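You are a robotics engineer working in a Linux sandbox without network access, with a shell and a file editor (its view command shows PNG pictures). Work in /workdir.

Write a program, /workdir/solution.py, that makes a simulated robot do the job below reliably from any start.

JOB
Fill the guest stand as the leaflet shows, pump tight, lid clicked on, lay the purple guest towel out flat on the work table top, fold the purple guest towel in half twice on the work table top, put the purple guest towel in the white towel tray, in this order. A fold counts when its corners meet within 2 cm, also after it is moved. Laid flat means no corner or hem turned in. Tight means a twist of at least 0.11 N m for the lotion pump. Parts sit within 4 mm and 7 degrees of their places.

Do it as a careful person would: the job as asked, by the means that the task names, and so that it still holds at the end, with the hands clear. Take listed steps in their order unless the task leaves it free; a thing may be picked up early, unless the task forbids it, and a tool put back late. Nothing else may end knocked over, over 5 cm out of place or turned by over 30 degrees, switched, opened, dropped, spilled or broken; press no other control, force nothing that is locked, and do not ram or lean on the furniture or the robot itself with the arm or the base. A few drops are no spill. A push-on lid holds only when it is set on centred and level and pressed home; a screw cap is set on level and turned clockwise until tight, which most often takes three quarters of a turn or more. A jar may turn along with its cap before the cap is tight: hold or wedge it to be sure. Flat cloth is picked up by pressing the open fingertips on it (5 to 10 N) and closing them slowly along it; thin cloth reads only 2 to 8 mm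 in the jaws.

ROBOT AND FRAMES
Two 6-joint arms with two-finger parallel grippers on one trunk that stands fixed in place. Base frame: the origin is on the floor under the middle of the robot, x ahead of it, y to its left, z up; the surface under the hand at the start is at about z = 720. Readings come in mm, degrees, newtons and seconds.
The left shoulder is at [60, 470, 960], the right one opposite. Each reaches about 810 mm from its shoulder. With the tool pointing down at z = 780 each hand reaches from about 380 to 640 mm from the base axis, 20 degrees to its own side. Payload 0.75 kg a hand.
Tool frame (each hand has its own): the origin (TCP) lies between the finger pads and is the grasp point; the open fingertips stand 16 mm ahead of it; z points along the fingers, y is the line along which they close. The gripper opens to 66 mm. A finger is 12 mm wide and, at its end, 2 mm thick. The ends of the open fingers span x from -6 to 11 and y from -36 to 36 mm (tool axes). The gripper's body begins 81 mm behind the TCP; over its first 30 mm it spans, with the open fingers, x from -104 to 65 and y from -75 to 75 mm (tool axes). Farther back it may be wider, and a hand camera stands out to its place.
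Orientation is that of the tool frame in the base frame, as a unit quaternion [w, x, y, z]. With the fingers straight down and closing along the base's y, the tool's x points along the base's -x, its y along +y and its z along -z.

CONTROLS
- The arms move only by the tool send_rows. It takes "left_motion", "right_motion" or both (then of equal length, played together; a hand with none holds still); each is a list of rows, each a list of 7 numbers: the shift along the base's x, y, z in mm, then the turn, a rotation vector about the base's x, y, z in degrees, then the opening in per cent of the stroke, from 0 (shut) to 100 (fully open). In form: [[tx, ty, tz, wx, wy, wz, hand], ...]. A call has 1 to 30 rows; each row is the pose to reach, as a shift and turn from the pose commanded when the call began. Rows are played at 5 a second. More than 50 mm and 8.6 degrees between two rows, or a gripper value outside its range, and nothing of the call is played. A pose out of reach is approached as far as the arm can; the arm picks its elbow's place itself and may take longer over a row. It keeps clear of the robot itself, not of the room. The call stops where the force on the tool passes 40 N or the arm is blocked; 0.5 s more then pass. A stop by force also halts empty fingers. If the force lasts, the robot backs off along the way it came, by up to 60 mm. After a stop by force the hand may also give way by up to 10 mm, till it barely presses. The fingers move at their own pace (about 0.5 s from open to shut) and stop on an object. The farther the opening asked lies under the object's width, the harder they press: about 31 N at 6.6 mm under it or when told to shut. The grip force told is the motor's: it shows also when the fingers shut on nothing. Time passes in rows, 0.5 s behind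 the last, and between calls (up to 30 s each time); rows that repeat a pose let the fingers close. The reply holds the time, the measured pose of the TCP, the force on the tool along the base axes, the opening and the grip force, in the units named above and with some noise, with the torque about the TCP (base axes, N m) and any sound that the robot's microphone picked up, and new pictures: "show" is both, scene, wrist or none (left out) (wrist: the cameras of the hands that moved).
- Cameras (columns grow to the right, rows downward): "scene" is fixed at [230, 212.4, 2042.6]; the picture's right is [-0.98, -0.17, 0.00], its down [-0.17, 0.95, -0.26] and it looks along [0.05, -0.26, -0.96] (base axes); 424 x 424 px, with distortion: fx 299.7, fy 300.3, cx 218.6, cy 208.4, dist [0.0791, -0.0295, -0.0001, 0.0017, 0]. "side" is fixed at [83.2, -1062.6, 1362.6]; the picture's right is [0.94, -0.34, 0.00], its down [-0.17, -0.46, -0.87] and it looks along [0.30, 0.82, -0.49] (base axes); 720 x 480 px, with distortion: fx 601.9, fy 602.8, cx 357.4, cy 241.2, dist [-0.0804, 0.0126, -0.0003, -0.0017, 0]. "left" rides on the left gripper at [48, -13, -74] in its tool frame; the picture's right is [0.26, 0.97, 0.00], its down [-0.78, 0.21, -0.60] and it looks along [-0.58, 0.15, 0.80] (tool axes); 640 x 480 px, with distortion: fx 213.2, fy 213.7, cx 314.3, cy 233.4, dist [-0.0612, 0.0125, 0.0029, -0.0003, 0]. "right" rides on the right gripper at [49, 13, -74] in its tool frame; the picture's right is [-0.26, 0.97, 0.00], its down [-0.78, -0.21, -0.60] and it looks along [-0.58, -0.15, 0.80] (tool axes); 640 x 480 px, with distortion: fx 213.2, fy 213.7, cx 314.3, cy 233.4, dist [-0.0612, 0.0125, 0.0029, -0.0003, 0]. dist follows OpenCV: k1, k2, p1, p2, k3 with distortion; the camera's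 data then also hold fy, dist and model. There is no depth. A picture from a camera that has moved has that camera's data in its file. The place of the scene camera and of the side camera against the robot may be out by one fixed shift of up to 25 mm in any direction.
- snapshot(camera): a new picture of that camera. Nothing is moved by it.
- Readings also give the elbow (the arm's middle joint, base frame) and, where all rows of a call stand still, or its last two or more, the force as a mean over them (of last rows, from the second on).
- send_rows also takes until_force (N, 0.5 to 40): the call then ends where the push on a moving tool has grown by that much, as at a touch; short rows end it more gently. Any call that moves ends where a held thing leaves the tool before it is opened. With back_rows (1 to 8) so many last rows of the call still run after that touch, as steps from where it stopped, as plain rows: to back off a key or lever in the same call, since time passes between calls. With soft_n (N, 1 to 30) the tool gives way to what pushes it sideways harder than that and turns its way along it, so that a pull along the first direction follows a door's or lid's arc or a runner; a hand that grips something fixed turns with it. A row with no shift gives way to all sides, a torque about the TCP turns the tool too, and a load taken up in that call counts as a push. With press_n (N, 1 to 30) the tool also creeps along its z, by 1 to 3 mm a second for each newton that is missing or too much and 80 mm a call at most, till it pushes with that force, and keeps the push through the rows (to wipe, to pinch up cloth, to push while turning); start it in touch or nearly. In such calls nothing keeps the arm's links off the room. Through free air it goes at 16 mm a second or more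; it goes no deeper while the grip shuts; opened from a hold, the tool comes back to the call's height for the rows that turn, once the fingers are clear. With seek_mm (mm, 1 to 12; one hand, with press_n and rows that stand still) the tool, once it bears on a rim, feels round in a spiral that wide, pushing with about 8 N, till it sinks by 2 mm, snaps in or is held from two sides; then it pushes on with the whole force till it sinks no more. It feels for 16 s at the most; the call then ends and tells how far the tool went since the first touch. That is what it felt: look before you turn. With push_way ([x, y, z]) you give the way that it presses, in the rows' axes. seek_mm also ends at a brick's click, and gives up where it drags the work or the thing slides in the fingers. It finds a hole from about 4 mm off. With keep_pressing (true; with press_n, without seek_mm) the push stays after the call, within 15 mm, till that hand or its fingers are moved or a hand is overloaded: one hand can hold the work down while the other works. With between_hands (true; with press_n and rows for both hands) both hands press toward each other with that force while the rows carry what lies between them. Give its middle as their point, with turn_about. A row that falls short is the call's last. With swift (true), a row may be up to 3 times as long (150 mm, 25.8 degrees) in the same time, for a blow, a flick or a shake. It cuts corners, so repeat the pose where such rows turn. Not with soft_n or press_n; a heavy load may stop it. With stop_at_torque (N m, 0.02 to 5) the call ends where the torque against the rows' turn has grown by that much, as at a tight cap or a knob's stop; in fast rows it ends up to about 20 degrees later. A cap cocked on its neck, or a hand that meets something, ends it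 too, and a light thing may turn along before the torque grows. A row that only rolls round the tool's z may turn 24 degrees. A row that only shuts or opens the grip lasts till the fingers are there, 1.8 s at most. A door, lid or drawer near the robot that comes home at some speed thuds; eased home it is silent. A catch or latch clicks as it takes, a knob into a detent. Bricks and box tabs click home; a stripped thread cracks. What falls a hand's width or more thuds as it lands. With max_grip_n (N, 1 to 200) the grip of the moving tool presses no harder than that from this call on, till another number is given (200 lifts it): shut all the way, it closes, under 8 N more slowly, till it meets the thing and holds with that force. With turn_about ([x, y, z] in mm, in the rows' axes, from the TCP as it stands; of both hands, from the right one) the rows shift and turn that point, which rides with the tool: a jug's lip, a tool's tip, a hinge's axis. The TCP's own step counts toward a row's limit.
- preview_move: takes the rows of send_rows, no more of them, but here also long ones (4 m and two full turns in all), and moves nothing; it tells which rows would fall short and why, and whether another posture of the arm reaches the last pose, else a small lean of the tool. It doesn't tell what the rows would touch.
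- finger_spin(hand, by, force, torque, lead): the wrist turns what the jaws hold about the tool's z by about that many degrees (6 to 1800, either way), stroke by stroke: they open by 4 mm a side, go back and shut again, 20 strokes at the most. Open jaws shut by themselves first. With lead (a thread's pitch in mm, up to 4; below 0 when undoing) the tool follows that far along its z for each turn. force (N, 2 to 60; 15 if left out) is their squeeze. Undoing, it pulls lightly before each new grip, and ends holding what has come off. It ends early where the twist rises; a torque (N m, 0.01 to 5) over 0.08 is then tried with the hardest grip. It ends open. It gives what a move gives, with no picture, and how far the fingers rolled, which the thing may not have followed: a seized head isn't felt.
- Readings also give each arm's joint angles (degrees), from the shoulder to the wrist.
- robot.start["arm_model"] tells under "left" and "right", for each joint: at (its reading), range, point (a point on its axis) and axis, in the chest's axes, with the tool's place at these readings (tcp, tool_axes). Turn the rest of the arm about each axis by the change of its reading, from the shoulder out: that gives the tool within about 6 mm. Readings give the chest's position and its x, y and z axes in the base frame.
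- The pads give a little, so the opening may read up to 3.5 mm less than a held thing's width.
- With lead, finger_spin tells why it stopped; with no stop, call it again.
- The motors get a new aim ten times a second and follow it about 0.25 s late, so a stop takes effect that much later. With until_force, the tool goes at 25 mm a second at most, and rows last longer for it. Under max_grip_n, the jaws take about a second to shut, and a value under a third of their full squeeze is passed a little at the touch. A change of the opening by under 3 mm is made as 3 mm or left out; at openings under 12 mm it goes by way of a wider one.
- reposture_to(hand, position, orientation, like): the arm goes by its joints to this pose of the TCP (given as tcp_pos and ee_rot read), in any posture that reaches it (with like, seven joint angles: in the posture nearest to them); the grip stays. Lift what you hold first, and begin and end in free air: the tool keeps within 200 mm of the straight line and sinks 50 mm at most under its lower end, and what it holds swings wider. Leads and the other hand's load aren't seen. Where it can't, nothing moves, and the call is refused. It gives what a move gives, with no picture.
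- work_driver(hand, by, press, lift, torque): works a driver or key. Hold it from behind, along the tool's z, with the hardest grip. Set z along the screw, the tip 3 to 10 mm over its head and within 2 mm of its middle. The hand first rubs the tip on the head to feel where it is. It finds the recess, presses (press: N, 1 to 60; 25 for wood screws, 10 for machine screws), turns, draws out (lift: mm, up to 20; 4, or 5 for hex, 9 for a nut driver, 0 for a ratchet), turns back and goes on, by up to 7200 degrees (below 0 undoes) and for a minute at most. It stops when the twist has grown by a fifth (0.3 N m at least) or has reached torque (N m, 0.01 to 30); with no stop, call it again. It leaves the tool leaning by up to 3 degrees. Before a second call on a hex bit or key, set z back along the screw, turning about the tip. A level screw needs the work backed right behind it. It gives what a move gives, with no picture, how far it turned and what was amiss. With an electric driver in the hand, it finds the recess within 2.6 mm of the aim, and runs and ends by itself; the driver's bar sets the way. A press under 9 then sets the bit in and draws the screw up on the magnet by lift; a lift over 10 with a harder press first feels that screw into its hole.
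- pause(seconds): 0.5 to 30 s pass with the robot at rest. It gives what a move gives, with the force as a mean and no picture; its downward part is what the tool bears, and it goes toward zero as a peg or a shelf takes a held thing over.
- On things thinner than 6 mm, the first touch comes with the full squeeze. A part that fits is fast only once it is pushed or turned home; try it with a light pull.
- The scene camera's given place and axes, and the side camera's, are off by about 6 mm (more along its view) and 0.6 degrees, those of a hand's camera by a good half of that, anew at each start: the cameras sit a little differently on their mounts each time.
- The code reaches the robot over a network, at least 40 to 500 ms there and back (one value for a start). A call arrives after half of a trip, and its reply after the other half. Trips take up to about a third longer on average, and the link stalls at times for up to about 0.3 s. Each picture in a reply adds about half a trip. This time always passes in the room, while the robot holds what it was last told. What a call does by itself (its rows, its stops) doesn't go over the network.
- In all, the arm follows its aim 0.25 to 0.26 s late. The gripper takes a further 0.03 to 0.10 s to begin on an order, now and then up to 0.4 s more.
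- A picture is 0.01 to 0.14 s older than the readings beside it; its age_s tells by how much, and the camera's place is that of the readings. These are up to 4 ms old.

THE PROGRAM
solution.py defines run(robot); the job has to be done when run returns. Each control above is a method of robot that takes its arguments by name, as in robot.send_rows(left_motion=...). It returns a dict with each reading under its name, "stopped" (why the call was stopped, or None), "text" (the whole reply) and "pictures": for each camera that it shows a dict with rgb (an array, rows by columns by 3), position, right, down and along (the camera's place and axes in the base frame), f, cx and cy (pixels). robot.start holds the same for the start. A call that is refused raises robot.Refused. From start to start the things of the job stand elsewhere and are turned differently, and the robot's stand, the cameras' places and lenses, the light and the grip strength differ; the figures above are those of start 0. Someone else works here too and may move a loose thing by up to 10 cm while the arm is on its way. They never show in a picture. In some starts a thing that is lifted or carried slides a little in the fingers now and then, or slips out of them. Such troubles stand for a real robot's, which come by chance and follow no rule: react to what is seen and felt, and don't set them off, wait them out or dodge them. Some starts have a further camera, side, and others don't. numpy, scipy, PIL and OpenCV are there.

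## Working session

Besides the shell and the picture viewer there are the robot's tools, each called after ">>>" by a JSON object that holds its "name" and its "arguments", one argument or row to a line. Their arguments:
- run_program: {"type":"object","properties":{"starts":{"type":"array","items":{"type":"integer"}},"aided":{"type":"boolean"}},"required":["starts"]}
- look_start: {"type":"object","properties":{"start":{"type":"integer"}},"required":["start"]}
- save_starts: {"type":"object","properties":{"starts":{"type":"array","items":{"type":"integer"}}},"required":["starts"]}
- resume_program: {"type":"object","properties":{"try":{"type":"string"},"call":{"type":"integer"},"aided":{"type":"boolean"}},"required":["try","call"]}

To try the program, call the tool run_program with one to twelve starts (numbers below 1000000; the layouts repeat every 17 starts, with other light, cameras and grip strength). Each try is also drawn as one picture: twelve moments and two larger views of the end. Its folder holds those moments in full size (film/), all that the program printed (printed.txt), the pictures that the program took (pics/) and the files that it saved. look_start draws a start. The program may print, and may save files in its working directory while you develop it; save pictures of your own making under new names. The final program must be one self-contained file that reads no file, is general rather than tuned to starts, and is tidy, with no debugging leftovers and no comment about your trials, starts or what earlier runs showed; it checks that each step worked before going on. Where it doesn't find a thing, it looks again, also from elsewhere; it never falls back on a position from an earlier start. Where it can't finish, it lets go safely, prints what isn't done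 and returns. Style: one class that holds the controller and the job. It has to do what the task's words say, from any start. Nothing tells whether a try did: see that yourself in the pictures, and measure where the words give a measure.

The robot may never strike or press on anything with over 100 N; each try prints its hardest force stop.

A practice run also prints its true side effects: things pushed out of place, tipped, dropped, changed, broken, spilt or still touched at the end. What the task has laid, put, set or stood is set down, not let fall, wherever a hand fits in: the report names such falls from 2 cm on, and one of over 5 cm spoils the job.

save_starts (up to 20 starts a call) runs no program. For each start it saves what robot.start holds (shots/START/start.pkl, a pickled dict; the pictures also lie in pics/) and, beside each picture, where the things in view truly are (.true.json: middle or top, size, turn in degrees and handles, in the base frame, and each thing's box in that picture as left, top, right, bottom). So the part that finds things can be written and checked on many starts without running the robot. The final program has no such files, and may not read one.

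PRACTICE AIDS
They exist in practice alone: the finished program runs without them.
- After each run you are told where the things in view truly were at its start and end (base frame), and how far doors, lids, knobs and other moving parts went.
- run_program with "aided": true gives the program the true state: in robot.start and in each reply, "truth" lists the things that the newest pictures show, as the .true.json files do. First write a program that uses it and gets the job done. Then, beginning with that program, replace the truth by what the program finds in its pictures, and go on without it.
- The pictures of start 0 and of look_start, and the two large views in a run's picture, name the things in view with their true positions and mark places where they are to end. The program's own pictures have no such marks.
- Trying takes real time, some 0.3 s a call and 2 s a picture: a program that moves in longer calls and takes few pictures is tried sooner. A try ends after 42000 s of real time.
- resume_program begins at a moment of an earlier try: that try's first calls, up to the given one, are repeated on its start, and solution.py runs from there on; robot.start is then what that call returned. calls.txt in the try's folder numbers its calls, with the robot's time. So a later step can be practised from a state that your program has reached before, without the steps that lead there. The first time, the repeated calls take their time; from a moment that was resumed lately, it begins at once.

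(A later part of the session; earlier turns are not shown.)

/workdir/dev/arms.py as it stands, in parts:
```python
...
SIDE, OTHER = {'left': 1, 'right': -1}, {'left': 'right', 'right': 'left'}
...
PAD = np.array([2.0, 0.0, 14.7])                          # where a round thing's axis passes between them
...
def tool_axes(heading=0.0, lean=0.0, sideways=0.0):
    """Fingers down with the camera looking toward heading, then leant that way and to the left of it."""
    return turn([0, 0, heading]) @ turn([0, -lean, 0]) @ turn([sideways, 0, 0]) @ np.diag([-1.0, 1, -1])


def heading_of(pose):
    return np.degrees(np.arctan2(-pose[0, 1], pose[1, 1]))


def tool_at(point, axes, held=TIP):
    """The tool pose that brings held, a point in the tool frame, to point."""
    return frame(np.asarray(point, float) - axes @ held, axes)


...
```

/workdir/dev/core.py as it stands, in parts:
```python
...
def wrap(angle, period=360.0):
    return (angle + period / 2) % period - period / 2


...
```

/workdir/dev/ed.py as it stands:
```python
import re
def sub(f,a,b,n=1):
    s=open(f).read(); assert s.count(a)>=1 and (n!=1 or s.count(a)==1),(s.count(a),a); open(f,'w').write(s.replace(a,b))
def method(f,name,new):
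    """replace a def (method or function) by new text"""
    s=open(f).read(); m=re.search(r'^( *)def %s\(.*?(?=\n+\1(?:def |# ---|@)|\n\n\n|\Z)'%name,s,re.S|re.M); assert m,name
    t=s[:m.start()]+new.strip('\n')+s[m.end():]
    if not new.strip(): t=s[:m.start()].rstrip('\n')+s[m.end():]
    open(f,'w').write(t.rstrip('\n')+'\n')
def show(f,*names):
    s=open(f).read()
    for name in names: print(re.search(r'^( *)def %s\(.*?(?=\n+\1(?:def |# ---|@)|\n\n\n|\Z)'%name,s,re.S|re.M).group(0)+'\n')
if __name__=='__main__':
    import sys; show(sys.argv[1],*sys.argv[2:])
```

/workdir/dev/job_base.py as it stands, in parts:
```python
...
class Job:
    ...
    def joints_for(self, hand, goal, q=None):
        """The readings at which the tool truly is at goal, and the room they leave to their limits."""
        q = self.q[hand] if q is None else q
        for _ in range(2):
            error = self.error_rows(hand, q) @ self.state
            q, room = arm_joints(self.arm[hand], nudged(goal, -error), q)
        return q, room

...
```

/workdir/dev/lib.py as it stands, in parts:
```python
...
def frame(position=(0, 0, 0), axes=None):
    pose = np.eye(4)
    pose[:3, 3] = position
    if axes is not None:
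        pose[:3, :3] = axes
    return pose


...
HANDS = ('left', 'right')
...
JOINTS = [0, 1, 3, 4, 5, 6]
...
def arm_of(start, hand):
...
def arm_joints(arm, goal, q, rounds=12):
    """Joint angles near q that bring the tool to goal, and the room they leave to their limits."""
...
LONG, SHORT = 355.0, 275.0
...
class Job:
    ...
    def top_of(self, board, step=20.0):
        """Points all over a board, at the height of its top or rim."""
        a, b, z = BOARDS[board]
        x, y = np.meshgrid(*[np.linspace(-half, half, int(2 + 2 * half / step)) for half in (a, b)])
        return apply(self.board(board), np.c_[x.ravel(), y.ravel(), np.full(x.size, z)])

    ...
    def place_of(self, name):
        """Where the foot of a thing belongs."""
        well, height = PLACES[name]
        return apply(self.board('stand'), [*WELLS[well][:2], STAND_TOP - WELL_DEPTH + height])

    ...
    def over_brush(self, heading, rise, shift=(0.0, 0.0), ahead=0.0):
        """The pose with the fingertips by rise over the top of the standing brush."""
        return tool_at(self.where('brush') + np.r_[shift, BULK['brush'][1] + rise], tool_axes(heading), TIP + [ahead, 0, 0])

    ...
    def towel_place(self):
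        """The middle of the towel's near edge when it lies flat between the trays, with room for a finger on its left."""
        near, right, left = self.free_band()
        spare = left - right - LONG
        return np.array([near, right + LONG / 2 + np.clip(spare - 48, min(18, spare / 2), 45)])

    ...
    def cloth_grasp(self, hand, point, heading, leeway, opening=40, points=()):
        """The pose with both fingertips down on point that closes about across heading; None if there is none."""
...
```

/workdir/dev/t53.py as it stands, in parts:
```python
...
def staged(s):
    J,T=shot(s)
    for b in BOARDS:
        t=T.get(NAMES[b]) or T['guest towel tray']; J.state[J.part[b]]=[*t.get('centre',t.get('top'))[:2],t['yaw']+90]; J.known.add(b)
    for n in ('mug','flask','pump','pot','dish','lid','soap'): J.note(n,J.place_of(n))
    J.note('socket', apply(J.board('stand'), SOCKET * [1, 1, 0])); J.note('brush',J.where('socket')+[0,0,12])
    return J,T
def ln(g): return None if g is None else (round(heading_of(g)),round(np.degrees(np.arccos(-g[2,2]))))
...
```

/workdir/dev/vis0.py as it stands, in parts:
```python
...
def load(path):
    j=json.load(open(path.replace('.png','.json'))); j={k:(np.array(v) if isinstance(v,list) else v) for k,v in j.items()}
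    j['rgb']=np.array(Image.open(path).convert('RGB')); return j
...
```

```bash
cd /workdir/dev; cat things.py | head -120; cat stops.py
```

```text
# ---------------------------------------------------------------- the round things

DARKER, LIGHTER, ANY = (-1, 0, 0), (1, 0, 0), (0, 0, 0)

# grip: (width, height of the fingertips); solids: (radius, foot, top); rings: (radius, height, side that shows, change of Lab outward);
# skin: change of Lab across the silhouette; tint: redness, blueness and their spreads, found at spots: (radius, height).
THINGS = {
    'mug': SimpleNamespace(
        grip=(51.0, 52.0), solids=[(25.5, 0, 75)], skin=(0, 0.9, -0.4), tint=(-0.78, 0.28, 0.2, 0.2), spots=[(24, 75), (18, 75)],
        rings=[(25.9, 75, 'all', (-0.6, 0.8, 0)), (22.6, 75, 'all', LIGHTER), (25.5, 0, 'near', (0, 0.9, -0.4))]),
    'flask': SimpleNamespace(
        grip=(42.0, 36.0), solids=[(21, 0, 56.3), (9.5, 64, 76)], skin=(0, -0.7, 0.7), tint=(0.09, 0.64, 0.14, 0.24), spots=[(17, 60), (12, 64), (7, 76)],
        rings=[(4.75, 76, 'all', LIGHTER), (9.5, 76, 'all', ANY), (21, 56.3, 'far', ANY), (21, 56.3, 'near', DARKER),
               (20.8, 0, 'near', (0, -0.7, 0.7))]),
    'pot': SimpleNamespace(
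        grip=(46.0, 21.0), solids=[(23, 0, 40)], skin=DARKER, tint=(-0.22, 0.39, 0.15, 0.16), spots=[(22, 40), (7, 34)],
        rings=[(23, 40, 'all', DARKER), (19.9, 40, 'all', LIGHTER), (23, 0, 'near', DARKER)]),
    'dish': SimpleNamespace(
        grip=(58.0, 15.0), solids=[(29, 14, 28), (21.7, 0, 14)], skin=DARKER, tint=(-0.16, 0.33, 0.14, 0.16), spots=[(27, 28), (18, 22), (8, 22)],
        rings=[(29, 28, 'far', DARKER), (25.5, 28, 'all', LIGHTER), (28.7, 14, 'near', DARKER)]),
    'soap': SimpleNamespace(
        grip=(43.0, 10.0), solids=[(21.5, 2, 20)], skin=(-0.5, -0.85, 0), tint=(0.08, 0.37, 0.22, 0.16), spots=[(17, 22), (8, 22)],
        rings=[(21.5, 20, 'far', (-0.5, -0.85, 0)), (21.5, 2, 'near', (-0.5, -0.85, 0))]),
    'lid': SimpleNamespace(
        grip=(13.0, 13.5), solids=[(26, 0, 12), (6.5, 12, 24)], skin=(-0.7, 0, -0.7), tint=(-0.04, 0.04, 0.14, 0.16), spots=[(22, 12), (14, 12)],
        rings=[(26, 12, 'far', (-0.7, 0, -0.7)), (26, 0, 'near', (-0.7, 0, -0.7)), (6.5, 24, 'near', DARKER)]),
    'pump': SimpleNamespace(
        grip=(26.6, 38.0), solids=[(13.3, 33, 47.5), (8.5, 55, 65)], skin=(0, 0, -1), tint=(0.07, -0.36, 0.18, 0.32), spots=[(5, 65), (11, 47.5)],
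        rings=[(13.3, 47.5, 'far', (0, 0, -1)), (12.6, 33, 'near', (0, 0, -1)), (8.5, 65, 'all', ANY)]),
    'brush': SimpleNamespace(grip=(12.0, 55.0), solids=[(6, 0, 155)], tint=(-0.08, -0.36, 0.14, 0.24)),
}
TUBE = SimpleNamespace(solids=[(2.7, 0, 12)], skin=DARKER, rings=[(2.7, 0, 'near', DARKER)] * 2)
PUMP_FOOT = 2.0      # the tip of the pump's tube stands this far over the tray's floor
PUMP_LOOSE = 39.0    # and this far over the flask's foot before it is screwed down
TWIST = 0.16         # N m at which the pump is taken to be tight
COLLAR, NOZZLE = 49.0, (25.0, 60.0)
FIXTURES = {'socket': [(9.5, 24, 50)], 'holder': [(9, 0, 45)], 'brush': [(7, 0, 125), (14, 125, 155)]}
BULK = {name: (max(s[0] for s in thing.solids), max(s[2] for s in thing.solids)) for name, thing in THINGS.items()}
BULK.update(pump=(14, 65), brush=(10, 155))


def blocked(points, eye, cylinders):
    """Which points are hidden from eye by upright cylinders (x, y, radius, foot, top)."""
    way, hidden = eye - points, np.zeros(len(points), bool)
    rise = np.where(np.abs(way[:, 2]) < 1e-6, 1e-6, way[:, 2])
    for x, y, radius, foot, top in cylinders:
        low, high = np.sort([(foot + 0.5 - points[:, 2]) / rise, (top - 0.5 - points[:, 2]) / rise], axis=0).clip(0, 1)
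        out = points[:, :2] - [x, y]
        nearest = np.clip(-(out * way[:, :2]).sum(1) / (way[:, :2] ** 2).sum(1).clip(1e-6), low, high)
        hidden |= (high > low) & (np.linalg.norm(out + nearest[:, None] * way[:, :2], axis=1) < radius - 0.5)
    return hidden


def round_outline(thing, eye):
    """Chords of a round thing's edges that show from eye, in its own frame, and their contrasts."""
    parts = []
    for radius, height, side, contrast in thing.rings:
        chords = ring((0, 0, height), radius, int(12 + 1.5 * radius))
        near = ((eye - chords[:, 0])[:, :2] * chords[:, 0, :2]).sum(1) > 0
        parts.append((chords[{'all': near | ~near, 'near': near, 'far': ~near}[side]], contrast))
    distance, bearing = np.hypot(*eye[:2]), np.arctan2(eye[1], eye[0])
    for radius, foot, top in thing.solids:
        if distance > radius + 3:
            for sign, ends in ((-1, (top, foot)), (1, (foot, top))):
                a = bearing + sign * np.arccos(radius / distance)
                line = [np.array([radius * np.cos(a), radius * np.sin(a), z]) for z in ends]
                parts.append((stroke(*line, int(2 + (top - foot) * distance / np.linalg.norm(eye) / 3)), thing.skin))
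    chords = np.concatenate([c for c, _ in parts])
    contrast = np.concatenate([np.tile(k, (len(c), 1)) for c, k in parts]).astype(float)
    shown = ~blocked(chords[:, 0], eye, [(0, 0, *solid) for solid in thing.solids])
    return chords[shown], contrast[shown]


def brush_outline(eye):
    """Like round_outline, for the brush's handle and neck."""
    toward = unit(eye - [0, 0, 6])
    side = unit(np.cross([0, 0, 1], toward))
    profile = [(6, 6), (6, 50), (6, 87), (3.6, 115), (3.6, 126)]
    ends = [[sign * radius * side + [0, 0, z] for radius, z in profile][::sign] for sign in (-1, 1)]
    chords = [stroke(a, b, int(np.linalg.norm(b - a) / 3)) for line in ends for a, b in zip(line, line[1:])]
    dome = apply(frame([0, 0, 6], np.c_[side, np.cross(toward, side), toward]), ring((0, 0, 0), 6, 36)[19:])
    chords = np.concatenate(chords + [dome])
    return chords, np.zeros((len(chords), 3))


def tint_likeness(view, tint):
    return np.exp(-0.5 * (((view.tint[..., :2] - np.float32(tint[:2])) / np.float32(tint[2:])) ** 2).sum(2))


def tint_share(thing, view, pose, others=()):
    """How well the tint at the spots of a thing at pose agrees with its own."""
    spots = apply(pose, np.concatenate([ring((0, 0, z), r, 12)[:, 0] for r, z in thing.spots]))
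    pixels = project(view.pic, view.cam, spots)
    shown = (sample(1 - view.covered, pixels, cv2.BORDER_CONSTANT) > 0) & ~blocked(spots, view.cam[:3, 3], others)
    return sample(tint_likeness(view, thing.tint), pixels)[shown].sum() / max(shown.sum(), 6)


def round_guesses(thing, view, feet, count=3):
    """Of the places feet, those where the picture looks most like the thing: (score, place) each."""
    clear = (1 - view.hidden).astype(np.float32)

    def mean_at(image, places, points):
        pixels = project(view.pic, view.cam, places[:, None] + points)
        weight = sample(clear, pixels, cv2.BORDER_CONSTANT)
        return sample(image, pixels), weight / np.maximum(weight.sum(1, keepdims=True), 0.6 * len(points))

    spots = np.concatenate([ring((0, 0, z), r, 8)[:, 0] for r, z in thing.spots])
    colour = np.prod(mean_at(tint_likeness(view, thing.tint), feet, spots), axis=0).sum(1)
    feet, colour = feet[colour > 0.25], colour[colour > 0.25]
    if not len(feet):
        return []
    radius, height, _, contrast = max(thing.rings, key=lambda r: r[:2])
    contrast = contrast if any(contrast) else thing.skin
    image = view.lab @ np.float32(contrast)
    inner, weight = mean_at(image, feet, ring((0, 0, height), radius - 1.7, 20)[:, 0])
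    outer, _ = mean_at(image, feet, ring((0, 0, height), radius + 2.3, 20)[:, 0])
    score, found = colour * (np.tanh((outer - inner) / 10) * weight).sum(1), []
    while len(found) < count and score.max() > 0.08:
import pickle,sys,numpy as np
for run in sys.argv[1:]:
    L=pickle.load(open(f'../runs/{run}/log.pkl','rb'))
    for k,l in enumerate(L['log']):
        r=l['reply']
        if r.get('stopped') and 'torque' not in r['stopped']: print(run,k+1,r['stopped'][:170],[ (np.round(r[h+'_tcp_pos']).tolist(),r[h+'_force']) for h in('left','right') if h+'_motion' in l['args']])
```

```bash
cd /workdir/dev; cat > t57.py <<'E'
import pickle,sys,glob,numpy as np
from lib import *
np.set_printoptions(suppress=True,precision=1,linewidth=200)
for d in sorted(glob.glob('../runs/04[45]_*')):
    L=pickle.load(open(d+'/log.pkl','rb')); arm={h:arm_of(L['start'],h) for h in HANDS}; n=0
    for k,l in enumerate(L['log']):
        r=l['reply']
        if 'out of reach' in r['text'] or r.get('stopped'):
            n+=1
            if n>2: break
            print(d[-11:],k+1,[x[:200] for x in r['text'].split('\n') if 'reach' in x or 'stop' in x][:1])
            for h in HANDS:
                w,x,y,z=r[h+'_ee_rot']; q0=np.array(r[h+'_joint angles'])[JOINTS]
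                q,_=arm_joints(arm[h],frame(r[h+'_tcp_pos'],Rotation.from_quat([x,y,z,w]).as_matrix()),q0); print('   ',h,q0,q)
print(np.array(L['start']['arm_model']['right']['range']), np.array(L['start']['arm_model']['right']['point']))
E
python t57.py
```

```text
044_start10 106 ['stopped in row 6 (left hand): the held thing left the tool; the commanded pose is now the measured one']
    left [ 61.6  43.7  88.4  -2.7  48.8 -19.7] [ 61.6  43.7  88.4  -2.7  48.7 -19.7]
    right [ 30.1  -9.4 118.5   1.9  72.2 -16.1] [ 30.1  -9.4 118.4   1.9  72.3 -16.1]
044_start10 169 ['stopped in row 5 (right hand): the held thing left the tool; the commanded pose is now the measured one']
    left [ 61.1  38.1  93.9  -3.1  46.9 -25.9] [ 61.2  38.2  93.8  -3.1  46.9 -25.8]
    right [ 43.6  26.2 125.3   2.   29.5 -41.9] [ 43.6  26.2 125.4   2.1  29.5 -42. ]
044_start13 107 ['right hand out of reach, approached as far as the arm can: row 6 (row 6: the arm would meet the other arm; short by 6.0 mm and 0.0 degrees)']
    left [69.4 56.6 55.5 -1.  63.4 69.6] [69.4 56.5 55.6 -1.1 63.4 69.6]
    right [  47.3   64.3   48.7  -25.1   50.  -116.2] [  47.3   64.4   48.7  -25.1   50.  -116.1]
044_start13 110 ['left hand out of reach, approached as far as the arm can: row 5 (row 5: the arm would meet the other arm; short by 3.0 mm and 1.0 degrees)']
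    left [69.2 50.6 52.8 -0.8 72.4 66.7] [69.2 50.6 52.8 -0.8 72.5 66.8]
    right [  46.1   57.1   48.6  -18.1   60.  -113.4] [  46.2   57.1   48.6  -18.2   60.  -113.4]
044_start16 81 ['stopped in row 4 (right hand): the held thing left the tool; the commanded pose is now the measured one']
    left [ 54.9  30.9 109.4  -2.5  40.6 -31.9] [ 54.9  30.9 109.3  -2.5  40.7 -31.9]
    right [ 53.4  30.7 109.9  -3.9  38.1   5.1] [ 53.4  30.7 109.9  -3.7  38.1   4.9]
044_start16 124 ['right hand out of reach, approached as far as the arm can: row 12 (row 12: the arm is stretched; short by 6.0 mm and 1.0 degrees)']
    left [ 31.5  42.   37.3  -2.1  81.6 -59.1] [ 31.5  41.9  37.4  -2.1  81.6 -59.1]
    right [ 31.9  52.6  13.8  -3.1  97.3 -58.7] [ 31.9  53.8  11.2  -3.1  98.6 -58.8]
/044_start2 118 ['stopped in row 8 (right hand): the held thing left the tool; the commanded pose is now the measured one']
    left [ 46.2  44.9  29.9  -4.6  87.7 -25.6] [ 46.3  44.9  29.8  -4.6  87.8 -25.5]
    right [ 22.9  25.6  58.3  -1.1  97.7 -48.4] [ 22.9  25.6  58.2  -1.   97.8 -48.3]
045_start13 53 ['stopped in row 10 (right hand): the held thing left the tool; the commanded pose is now the measured one']
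    left [68.4 54.5 40.2 -2.3 77.8 22.1] [68.4 54.4 40.5 -2.3 77.6 22.1]
    right [ 36.5  59.9  30.3  -7.4  81.1 -86.7] [ 36.6  59.9  30.2  -7.4  81.1 -86.7]
045_start16 13 ['stopped in row 4 (left hand): the held thing left the tool; the commanded pose is now the measured one']
    left [48.4 53.9 67.1 -1.6 59.2 36.3] [48.4 54.  66.9 -1.6 59.3 36.4]
    right [ 36.   10.3  95.5  -5.5  73.8 -17.1] [ 36.1  10.3  95.4  -5.5  73.9 -17. ]
045_start16 48 ['stopped in row 4 (left hand): the held thing left the tool; the commanded pose is now the measured one']
    left [ 50.5  32.6 112.3  -1.9  35.6 -20.7] [ 50.5  32.6 112.4  -1.9  35.5 -20.7]
    right [ 28.4  30.6  63.5  -5.6  84.9 -25. ] [ 28.4  30.7  63.5  -5.7  84.9 -25. ]
/045_start2 48 ['stopped in row 4 (left hand): the held thing left the tool; the commanded pose is now the measured one']
    left [64.  44.8 86.  -2.2 50.1 -2.8] [64.  44.8 86.  -2.2 50.1 -2.8]
    right [ 29.   26.   71.1  -1.9  84.  -18.2] [ 29.   26.   71.1  -1.9  84.  -18.3]
/045_start2 85 ['left hand out of reach, approached as far as the arm can: row 21 (row 21: the arm is stretched; short by 6.0 mm and 0.0 degrees)']
    left [54.8 47.5 14.3 -2.8 98.7  5.9] [54.9 47.1 15.  -2.8 98.3  5.9]
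    right [29.6 10.6 73.9 -0.7 96.2 82.5] [29.6 10.6 73.8 -0.7 96.2 82.5]
[[-175.  175.]
 [-104.   70.]
 [   0.    0.]
 [   2.  178.]
 [-175.  175.]
 [-105.  126.]
 [-175.  175.]] [[  60.  -470.   -48.1]
 [  60.  -470.     0. ]
 [  60.  -470.     0. ]
 [ -16.3 -488.4  295.6]
 [ 176.6 -441.8  270.3]
 [ 273.  -418.6  257.6]
 [ 271.6 -419.1  152.8]]
```

```bash
cd /workdir/dev; cat > t58.py <<'E'
from t53 import *
def el(J,hand,goal):
    bearing, heading = J.bearing(hand, goal[:3, 3] - 200 * goal[:3, 2]), heading_of(goal); side = 1 if hand == 'right' else -1
    q,r=J.joints_for(hand, goal, np.array([side * bearing, 25, 80, 0, 70, side * wrap(bearing - heading)])); return round(q[2]),round(r)
for s in range(17):
    try: J,T=staged(s)
    except Exception as e: print(s,e); continue
    f=J.place_of('flask'); near=J.towel_place(); out=[]
    for h in HANDS:
        g=J.cloth_grasp(h,near+[SHORT-12,SIDE[h]*(LONG/2-11)],-90*SIDE[h],5); out.append((ln(g),g is not None and el(J,h,g)))
    print(s,f,[el(J,'right',tool_at(f+[0,0,z],tool_axes(0),PAD)) for z in (85,150)],[el(J,'right',J.over_brush(0,z)) for z in (-10,30)],near,out)
E
python t58.py; cat lg.py
```

```text
0 [ 540. -320.  730.] [(77, 31), (72, 36)] [(78, 39), (73, 41)] [254. -70.] [((-90, 4), (42, 4)), ((90, 0), (75, 20))]
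1 [ 540. -320.  730.] [(76, 31), (72, 36)] [(77, 39), (73, 41)] [254. -60.] [((-90, 4), (46, 6)), ((90, 0), (73, 19))]
2 [ 540. -370.  730.] [(81, 34), (76, 39)] [(77, 39), (73, 41)] [ 254. -138.] [((-90, 28), (49, 5)), ((90, 0), (84, 25))]
3 [ 540. -270.  730.] [(70, 28), (65, 32)] [(76, 38), (72, 41)] [254. -21.] [((-90, 0), (55, 10)), ((90, 0), (65, 16))]
4 [ 490. -320.  730.] [(92, 40), (87, 45)] [(93, 48), (89, 51)] [254. -88.] [((-90, 12), (47, 6)), ((90, 12), (70, 17))]
5 [ 490. -320.  730.] [(92, 40), (87, 45)] [(93, 48), (89, 51)] [254. -82.] [((-90, 8), (44, 5)), ((90, 8), (72, 18))]
6 [ 590. -320.  730.] [(57, 21), (51, 25)] [(58, 28), (53, 29)] [272. -63.] [((-90, 12), (47, 6)), ((90, 0), (67, 17))]
7 [ 590. -320.  730.] [(57, 21), (51, 25)] [(58, 28), (53, 29)] [268. -73.] [((-90, 12), (46, 6)), ((90, 0), (71, 18))]
8 [ 540. -320.  730.] [(77, 31), (72, 36)] [(78, 39), (73, 41)] [254. -82.] [((-90, 8), (44, 5)), ((90, 0), (77, 21))]
9 [ 540. -320.  730.] [(77, 31), (72, 36)] [(78, 39), (73, 41)] [254. -68.] [((-90, 4), (43, 5)), ((90, 0), (74, 20))]
10 [ 616. -320.  730.] [(44, 14), (35, 16)] [(39, 18), (30, 17)] [280. -84.] [((-90, 20), (45, 5)), ((90, 0), (68, 17))]
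11 [ 490. -320.  730.] [(92, 40), (87, 45)] [(93, 48), (89, 51)] [254. -55.] [((-90, 0), (42, 4)), ((90, 0), (72, 19))]
12 [ 565. -324.  730.] [(68, 27), (63, 31)] [(72, 36), (67, 38)] [254. -68.] [((-90, 4), (43, 5)), ((90, 0), (74, 20))]
13 [ 490. -420.  730.] [(98, 43), (94, 49)] [(90, 46), (86, 49)] [ 254. -182.] [((-75, 32), (49, 4)), ((90, 8), (85, 25))]
14 [ 540. -320.  730.] [(76, 31), (72, 36)] [(77, 39), (73, 41)] [254. -69.] [((-90, 4), (43, 5)), ((90, 0), (74, 20))]
15 [ 490. -320.  730.] [(92, 40), (87, 45)] [(93, 48), (89, 51)] [254. -88.] [((-90, 12), (47, 6)), ((90, 12), (70, 17))]
16 [ 590. -270.  730.] [(49, 17), (42, 20)] [(57, 27), (51, 29)] [280.  -7.] [((-90, 0), (47, 7)), ((90, 0), (51, 9))]
from lib import *
from dv import show,sheet,pickle,json,glob,Image,bundle,marks
def load(run):
    d=f'/workdir/runs/{run}'; L=pickle.load(open(d+'/log.pkl','rb'))
    F={c:sorted(glob.glob(f'{d}/pics/*_{c}.png'),key=lambda f:int(f.split('/')[-1].split('_')[0])) for c in('left','right','scene','side')}
    n={c:sum(1 for l in L['log'] if c in l['reply']['pictures']) for c in F}; F={c:F[c][len(F[c])-n[c]:] for c in F}
    for l in L['log']:
        for c,p in l['reply']['pictures'].items(): p['rgb']=np.array(Image.open(F[c].pop(0)).convert('RGB'))
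    for v in L['views']:
        ls=[l for l in L['log'][:v['call']] if v['hand'] in l['reply']['pictures']]
        v['pic']=(ls[-1]['reply'] if ls else L['start'])['pictures'][v['hand']]
    return L
def view_of(L,v):
    h=v['hand']; m=finger_mask(v['pic'],L['mount'][h],v['gap']); return SimpleNamespace(pic=v['pic'],cam=v['cam'],lab=lab_image(v['pic']['rgb']),hidden=m,covered=m,hand=h,tint=tint_of(v['pic']['rgb'],L['table'][h]))
def closeup(pic,cam,c,S,n=250,up=(0,0,1)):
    a=unit(c-cam[:3,3]); r=unit(np.cross(a,up)); dn=np.cross(a,r)
    g=np.linspace(-S,S,n); P=c+g[None,:,None]*r+g[:,None,None]*dn
    return cv2.remap(pic['rgb'],project(pic,cam,P).astype(np.float32),None,cv2.INTER_CUBIC)
def label(im,t): 
    im=np.ascontiguousarray(im); cv2.putText(im,str(t),(2,12),0,.45,(0,0,0),3); cv2.putText(im,str(t),(2,12),0,.45,(255,255,255)); return im
NAMES={'mug':'tooth mug','flask':'lotion flask','pot':'cotton wool pot','dish':'round soap dish','soap':'round rose soap','pump':'lotion pump','lid':'wooden pot lid','brush':'guest toothbrush','towel':'purple guest towel','stand':'guest stand','blue tray':'toiletries tray','white tray':'white towel tray'}
def shot(s):
    r=SimpleNamespace(start=pickle.load(open(f'/workdir/shots/{s}/start.pkl','rb'))); T={}
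    r.snapshot=lambda camera:r.start
    for f in glob.glob(f'/workdir/shots/{s}/**/*.true.json',recursive=True):
        j=json.load(open(f))
        for t in (j if isinstance(j,list) else j['things']): T[t['name']]=t
    return Job(r),T
def to_est(J,T,board='blue tray'):
    t=T[NAMES[board]]; return J.board(board)@inverse(board_pose([*t['centre'][:2],t['yaw']+90]))
```

```bash
cd /workdir/dev; for s in 10 13 2; do echo == $s; grep -n -B2 -A16 "sides" ../runs/045_start$s/log.txt | tail -22 | cut -c1-220; done
```

```text
== 10
35-outline 0.96 [([261, -257], 80, 4), ([524, -271], 97, 2), ([561, 85], 92, 4), ([287, 84], 99, 5)]
36-seen 74 (74) [[564, 90, 723], [527, -265, 723], [264, -249, 726], [289, 85, 723]] 0.96 733.0 gap 65.9 64.0
37:  sides [357.9 274.  342.  263.7]
38-  pressed left -80 20 [ 1.9 -0.4  3.2] [-0.5, 0.6, 12.3]
39-  closed 2.6
40-  pressed right 84 0 [-0.3 -0.   1.1] [-3.0, -1.5, 16.2]
41-  closed 3.8
42-top [[318.0, 107.0], [276.0, -248.0]] 87 (87) [[474, 94, 806], [442, -241, 817], [288, -251, 724], [319, 101, 723]] 0.64 831.0 gap 2.2 3.8
43-top [[321.0, 107.0], [278.0, -248.0]] 89 (89) [[393, 88, 777], [360, -246, 788], [286, -250, 723], [319, 101, 723]] 0.52 802.0 gap 2.2 3.8
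44-down 91 (91) [[348, 93, 730], [308, -243, 735], [281, -249, 723], [315, 100, 723]] 0.5 750.0 gap 2.2 3.8
45-outline 0.49 [([278, -255], 95, 2), ([410, -275], 83, 3), ([447, 87], 89, 4), ([318, 98], 91, 3)]
46-seen 97 (97) [[323, 98, 743], [284, -243, 746], [280, -248, 723], [319, 102, 723]] 0.51 746.0 gap 65.6 63.7
47-  strip [138.3 363.6]
48-Traceback (most recent call last):
49-  File "solution.py", line 2064, in dev
50-    try: body(J, L)
51-         ~~~~^^^^^^
52-  File "solution.py", line 2093, in body
53-    J.draw_into_tray(*J.fold_across(*J.fold_lengthwise(J.flatten())))
== 13
69-outline 0.98 [([269, -350], 85, 5), ([546, -358], 96, 5), ([541, 2], 91, 3), ([271, -12], 94, 2)]
70-seen 191 (191) [[270, -3, 724], [270, -344, 726], [545, -352, 723], [542, 5, 725]] 0.98 732.0 gap 63.9 65.5
71:  sides [359.8 270.3 337.7 277.5]
72-  pressed left -70 32 [ 3.  -0.9  3.5] [-6.6, 6.5, 13.5]
73-  closed 2.9
74-  pressed right 84 0 [ 0.2 -0.8  0.5] [-2.0, -2.1, 14.8]
75-  closed 2.9
76-top [[281.0, 5.0], [286.0, -351.0]] 205 (205) [[287, 9, 723], [288, -349, 727], [447, -344, 825], [442, -13, 819]] 0.63 833.0 gap 2.9 2.9
77-top [[281.0, 5.0], [287.0, -351.0]] 207 (207) [[287, 9, 723], [288, -349, 727], [365, -341, 793], [359, -9, 779]] 0.51 802.0 gap 2.9 2.9
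78-down 209 (209) [[268, 3, 723], [288, -349, 727], [308, -344, 739], [312, -11, 733]] 0.5 752.0 gap 2.9 2.9
79-outline 0.48 [([291, -357], 92, 4), ([425, -347], 91, 4), ([392, 12], 79, 4), ([258, -17], 105, 4)]
80-seen 215 (215) [[265, 1, 723], [289, -349, 723], [291, -354, 731], [261, -7, 739]] 0.51 739.0 gap 63.6 63.6
81-  strip [159.5 364.9]
82-Traceback (most recent call last):
83-  File "solution.py", line 2064, in dev
84-    try: body(J, L)
85-         ~~~~^^^^^^
86-  File "solution.py", line 2093, in body
87-    J.draw_into_tray(*J.fold_across(*J.fold_lengthwise(J.flatten())))
== 2
59-taut [-50, 50] 330 123 (123) [[394, 40, 1059], [407, -300, 1050], [420, -315, 802], [413, 39, 793]] 0.08 1067.0 gap 3.8 2.9
60-laid 128 (128) [[281, 33, 745], [295, -299, 722], [553, -292, 723], [530, 66, 723]] 0.96 745.0 gap 5.0 2.6
61-  length 354.2455093744397
62-outline 0.98 [([281, -310], 90, 5), ([552, -296], 89, 5), ([509, 61], 93, 2), ([246, 34], 92, 3)]
63-seen 134 (134) [[252, 42, 728], [284, -302, 728], [552, -288, 723], [516, 67, 723]] 0.97 730.0 gap 64.6 64.3
64:  sides [359.2 264.1 345.5 271.6]
65-  pressed left -77 16 [ 1.8 -2.1  4.6] [0.9, -0.6, 12.6]
66-  closed 3.4
67-  pressed right 94 0 [2.5 0.  0.4] [-1.7, -0.6, 14.0]
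68-  closed 3.8
69-top [[267.0, 42.0], [303.0, -317.0]] 149 (149) [[267, 42, 724], [313, -312, 727], [462, -287, 822], [417, 46, 818]] 0.63 830.0 gap 3.4 3.8
70-top [[269.0, 42.0], [304.0, -316.0]] 151 (151) [[267, 42, 724], [313, -312, 727], [382, -296, 789], [342, 40, 789]] 0.51 798.0 gap 3.4 3.8
71-down 153 (153) [[258, 39, 723], [308, -309, 732], [331, -301, 733], [293, 35, 737]] 0.5 747.0 gap 3.4 3.8
72-outline 0.49 [([309, -318], 90, 3), ([441, -299], 90, 3), ([377, 57], 82, 4), ([242, 20], 96, 5)]
73-seen 159 (159) [[252, 35, 723], [308, -311, 724], [312, -310, 730], [249, 31, 728]] 0.51 737.0 gap 64.3 66.0
74-  strip [166.  364.2]
75-Traceback (most recent call last):
76-  File "solution.py", line 2064, in dev
77-    try: body(J, L)
78-         ~~~~^^^^^^
79-  File "solution.py", line 2093, in body
80-    J.draw_into_tray(*J.fold_across(*J.fold_lengthwise(J.flatten())))
```

```bash
cd /workdir/dev; cat > t59.py <<'E'
from t53 import *
for s in range(17):
    J,T=staged(s); near=J.towel_place(); w=J.top_of('white tray',3); r=np.r_[J.top_of('blue tray',3),J.top_of('stand',3)]
    xs=near[0]+np.array([0,35,70,105,140,210,275])
    lim=None
    for y in range(220,-50,-2):
        if J.cloth_grasp('left', np.array([near[0]+85,y-17]), 0, 1, 54) is not None: lim=y; break
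    print(s,near,'left end',round(near[1]+177),'max',lim,[round(w[np.abs(w[:,0]-x)<3,1].min(initial=400)) for x in xs],[round(r[np.abs(r[:,0]-x)<3,1].max(initial=-500)) for x in xs])
E
python t59.py; python ed.py shapes.py hand_boxes hand_points
```

```text
0 [254. -70.] left end 107 max 124 [400, 400, 400, 156, 160, 166, 171] [-280, -282, -285, -287, -289, -285, -285]
1 [254. -60.] left end 117 max 134 [400, 165, 166, 167, 167, 169, 400] [-278, -278, -278, -278, -278, -285, -285]
2 [ 254. -138.] left end 39 max 102 [276, 220, 163, 107, 98, 143, 183] [-341, -344, -346, -349, -351, -335, -335]
3 [254. -21.] left end 156 max 206 [400, 400, 240, 234, 229, 218, 207] [-242, -241, -240, -240, -239, -235, -235]
4 [254. -88.] left end 89 max 114 [138, 141, 144, 148, 151, 157, 400] [-300, -297, -294, -416, -285, -285, -500]
5 [254. -82.] left end 95 max 158 [247, 224, 201, 178, 156, 159, 261] [-278, -278, -278, -278, -285, -285, -500]
6 [272. -63.] left end 114 max 170 [400, 400, 206, 198, 191, 176, 163] [-500, -281, -280, -279, -279, -500, -285]
7 [268. -73.] left end 104 max 208 [400, 400, 246, 231, 215, 184, 155] [-500, -299, -298, -297, -297, -500, -285]
8 [254. -82.] left end 95 max 108 [400, 305, 189, 146, 157, 178, 198] [-278, -278, -278, -278, -278, -285, -285]
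9 [254. -68.] left end 109 max 124 [400, 400, 218, 161, 169, 184, 198] [-293, -294, -295, -295, -296, -285, -285]
10 [280. -84.] left end 93 max 130 [400, 400, 220, 110, 120, 141, 161] [-500, -278, -278, -278, -278, -500, -289]
11 [254. -55.] left end 122 max 152 [400, 188, 187, 185, 183, 179, 304] [-278, -278, -278, -278, -285, -285, -500]
12 [254. -68.] left end 109 max 154 [400, 197, 190, 183, 176, 163, 323] [-278, -278, -278, -278, -278, -355, -287]
13 [ 254. -182.] left end -5 max 14 [50, 49, 48, 47, 45, 43, 400] [-378, -378, -378, -378, -385, -385, -500]
14 [254. -69.] left end 108 max 164 [400, 210, 201, 193, 185, 169, 192] [-293, -291, -289, -287, -285, -285, -285]
15 [254. -88.] left end 89 max 108 [303, 190, 134, 145, 155, 177, 197] [-284, -285, -285, -286, -285, -285, -500]
16 [280.  -7.] left end 170 max 186 [400, 400, 400, 219, 222, 227, 231] [-500, -228, -228, -228, -228, -500, -235]Traceback (most recent call last):
  File "/workdir/dev/ed.py", line 14, in <module>
    import sys; show(sys.argv[1],*sys.argv[2:])
                ~~~~^^^^^^^^^^^^^^^^^^^^^^^^^^^
  File "/workdir/dev/ed.py", line 12, in show
    for name in names: print(re.search(r'^( *)def %s\(.*?(?=\n+\1(?:def |# ---|@)|\n\n\n|\Z)'%name,s,re.S|re.M).group(0)+'\n')
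                             ^^^^^^^^^^^^^^^^^^^^^^^^^^^^^^^^^^^^^^^^^^^^^^^^^^^^^^^^^^^^^^^^^^^^^^^^^^^^^^^^^^^^^^^^
AttributeError: 'NoneType' object has no attribute 'group'
```

```bash
cd /workdir/dev; python ed.py things.py hand_boxes hand_points room_between; sed -n 121,150p things.py; head -22 shapes.py
```

```text
def hand_boxes(hand, opening):
    """Boxes, as lowest and highest corners in the tool frame, that hold the fingers, the body and the cameras."""
    side = 1 if hand == 'right' else -1
    boxes = [((-32, -76, -112), (32, 76, -79)), ((-106, -25, -140), (0, 25, -79)), ((-40, -40, -220), (40, 40, -112)),
             ((25, 13 * side - 17, -110), (67, 13 * side + 17, -60))]
    for back, front, inner, outer, low, high in ((-6, 11, 0, 4.5, 8, 16), (-9, 12, 0, 8.5, 0, 8), (-14, 16, 1.5, 17, -20, 0),
                                                 (-23, 22, 3.5, 27, -45, -20), (-27, 27, 6, 29, -66, -45), (-27, 27, 0, 42, -80, -66)):
        boxes += [((back, opening / 2 + inner, low), (front, opening / 2 + outer, high)),
                  ((back, -opening / 2 - outer, low), (front, -opening / 2 - inner, high))]
    return np.array(boxes, float)

def hand_points(hand, pose):
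    """Points all over a hand at pose."""
    shares = np.array(np.meshgrid(*[(0, 0.5, 1)] * 3)).reshape(3, -1).T
    return apply(pose, np.concatenate([low + shares * (high - low) for low, high in hand_boxes(hand, 30)[:10]]))

def room_between(boxes, pose, points):
    """The least distance from the points, and from the table, to boxes that are given in the frame pose."""
    local = apply(inverse(pose), points)[:, None]
    beyond = np.maximum(boxes[:, 0] - local, local - boxes[:, 1])
    distance = np.linalg.norm(beyond.clip(0), axis=2) + beyond.max(2).clip(None, 0)
    lowest = (boxes[:4] * pose[2, :3]).min(1).sum(1).min() + pose[2, 3]
    return min(distance.min(), lowest - TABLE)


        found.append((score.max(), feet[score.argmax()]))
        score = np.where(np.linalg.norm(feet - found[-1][1], axis=1) < 8, 0, score)
    return found


def brush_guesses(view, level):
    """The likeliest pose of the lying brush at that level, with its head either way."""
    cell = 2.5
    x, y = np.meshgrid(np.arange(150, 700, cell), np.arange(-680, -100, cell), indexing='ij')
    pixels = project(view.pic, view.cam, np.stack([x, y, level + 0 * x], -1))
    votes = sample((tint_likeness(view, THINGS['brush'].tint) - 0.4) * (1 - view.hidden), pixels, cv2.BORDER_CONSTANT)
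    u, v = np.meshgrid(*[np.arange(-36, 37) * cell] * 2, indexing='ij')
    found = []
    for yaw in range(0, 180, 4):
        c, s = np.cos(np.radians(yaw)), np.sin(np.radians(yaw))
        out = np.maximum(np.abs(c * u + s * v) - 77, np.abs(c * v - s * u) - 5)
        kernel = np.where(out < 0, 1.0, np.where((out > 3) & (out < 10), -0.6, 0)).astype(np.float32)
        score = cv2.filter2D(votes, -1, kernel, borderType=cv2.BORDER_CONSTANT)
        best = np.unravel_index(score.argmax(), score.shape)
        found.append((score[best], x[best], y[best], yaw))
    _, x, y, yaw = max(found)
    return [frame([x, y, level], turn([0, 0, yaw + back]) @ turn([0, 90, 0])) @ frame([0, 0, -77]) for back in (0, 180)]


def box_corners(low, high):
    return np.array(np.meshgrid(*zip(low, high))).reshape(3, -1).T.astype(float)


def fit_brush_head(view, foot):
    """How far the standing brush's top is off its axis (x, y), which way its bristles point, and how well that fits."""


# ---------------------------------------------------------------- colours

def tint_of(rgb, table):
    """Per pixel: redness, blueness and lightness as logarithms, each against the table's colour."""
    logs = np.log((cv2.GaussianBlur(rgb.astype(np.float32), (0, 0), 0.8) + 8) / (np.float32(table) + 8))
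    return np.dstack([logs[..., 0] - logs[..., 1], logs[..., 2] - logs[..., 1], logs.mean(2)])


def table_colour(pic, cam, hidden):
    """The colour of the bare table in a picture, or None if little of it shows."""
    x, y = np.meshgrid(np.arange(260, 780, 8.0), np.arange(-560, 420, 8.0))
    pixels = project(pic, cam, np.stack([x, y, TABLE + 0 * x], -1)).reshape(-1, 2)
    colours = sample(pic['rgb'], pixels)[sample(1 - hidden, pixels, cv2.BORDER_CONSTANT) > 0].astype(float)
    red, green, blue = colours.T
    colours = colours[(red > 1.05 * green) & (green > 1.12 * blue) & (green > 70) & (red < 1.5 * green)]
    return np.median(colours, axis=0) if len(colours) > 40 else None


# ---------------------------------------------------------------- the stand and the trays
```

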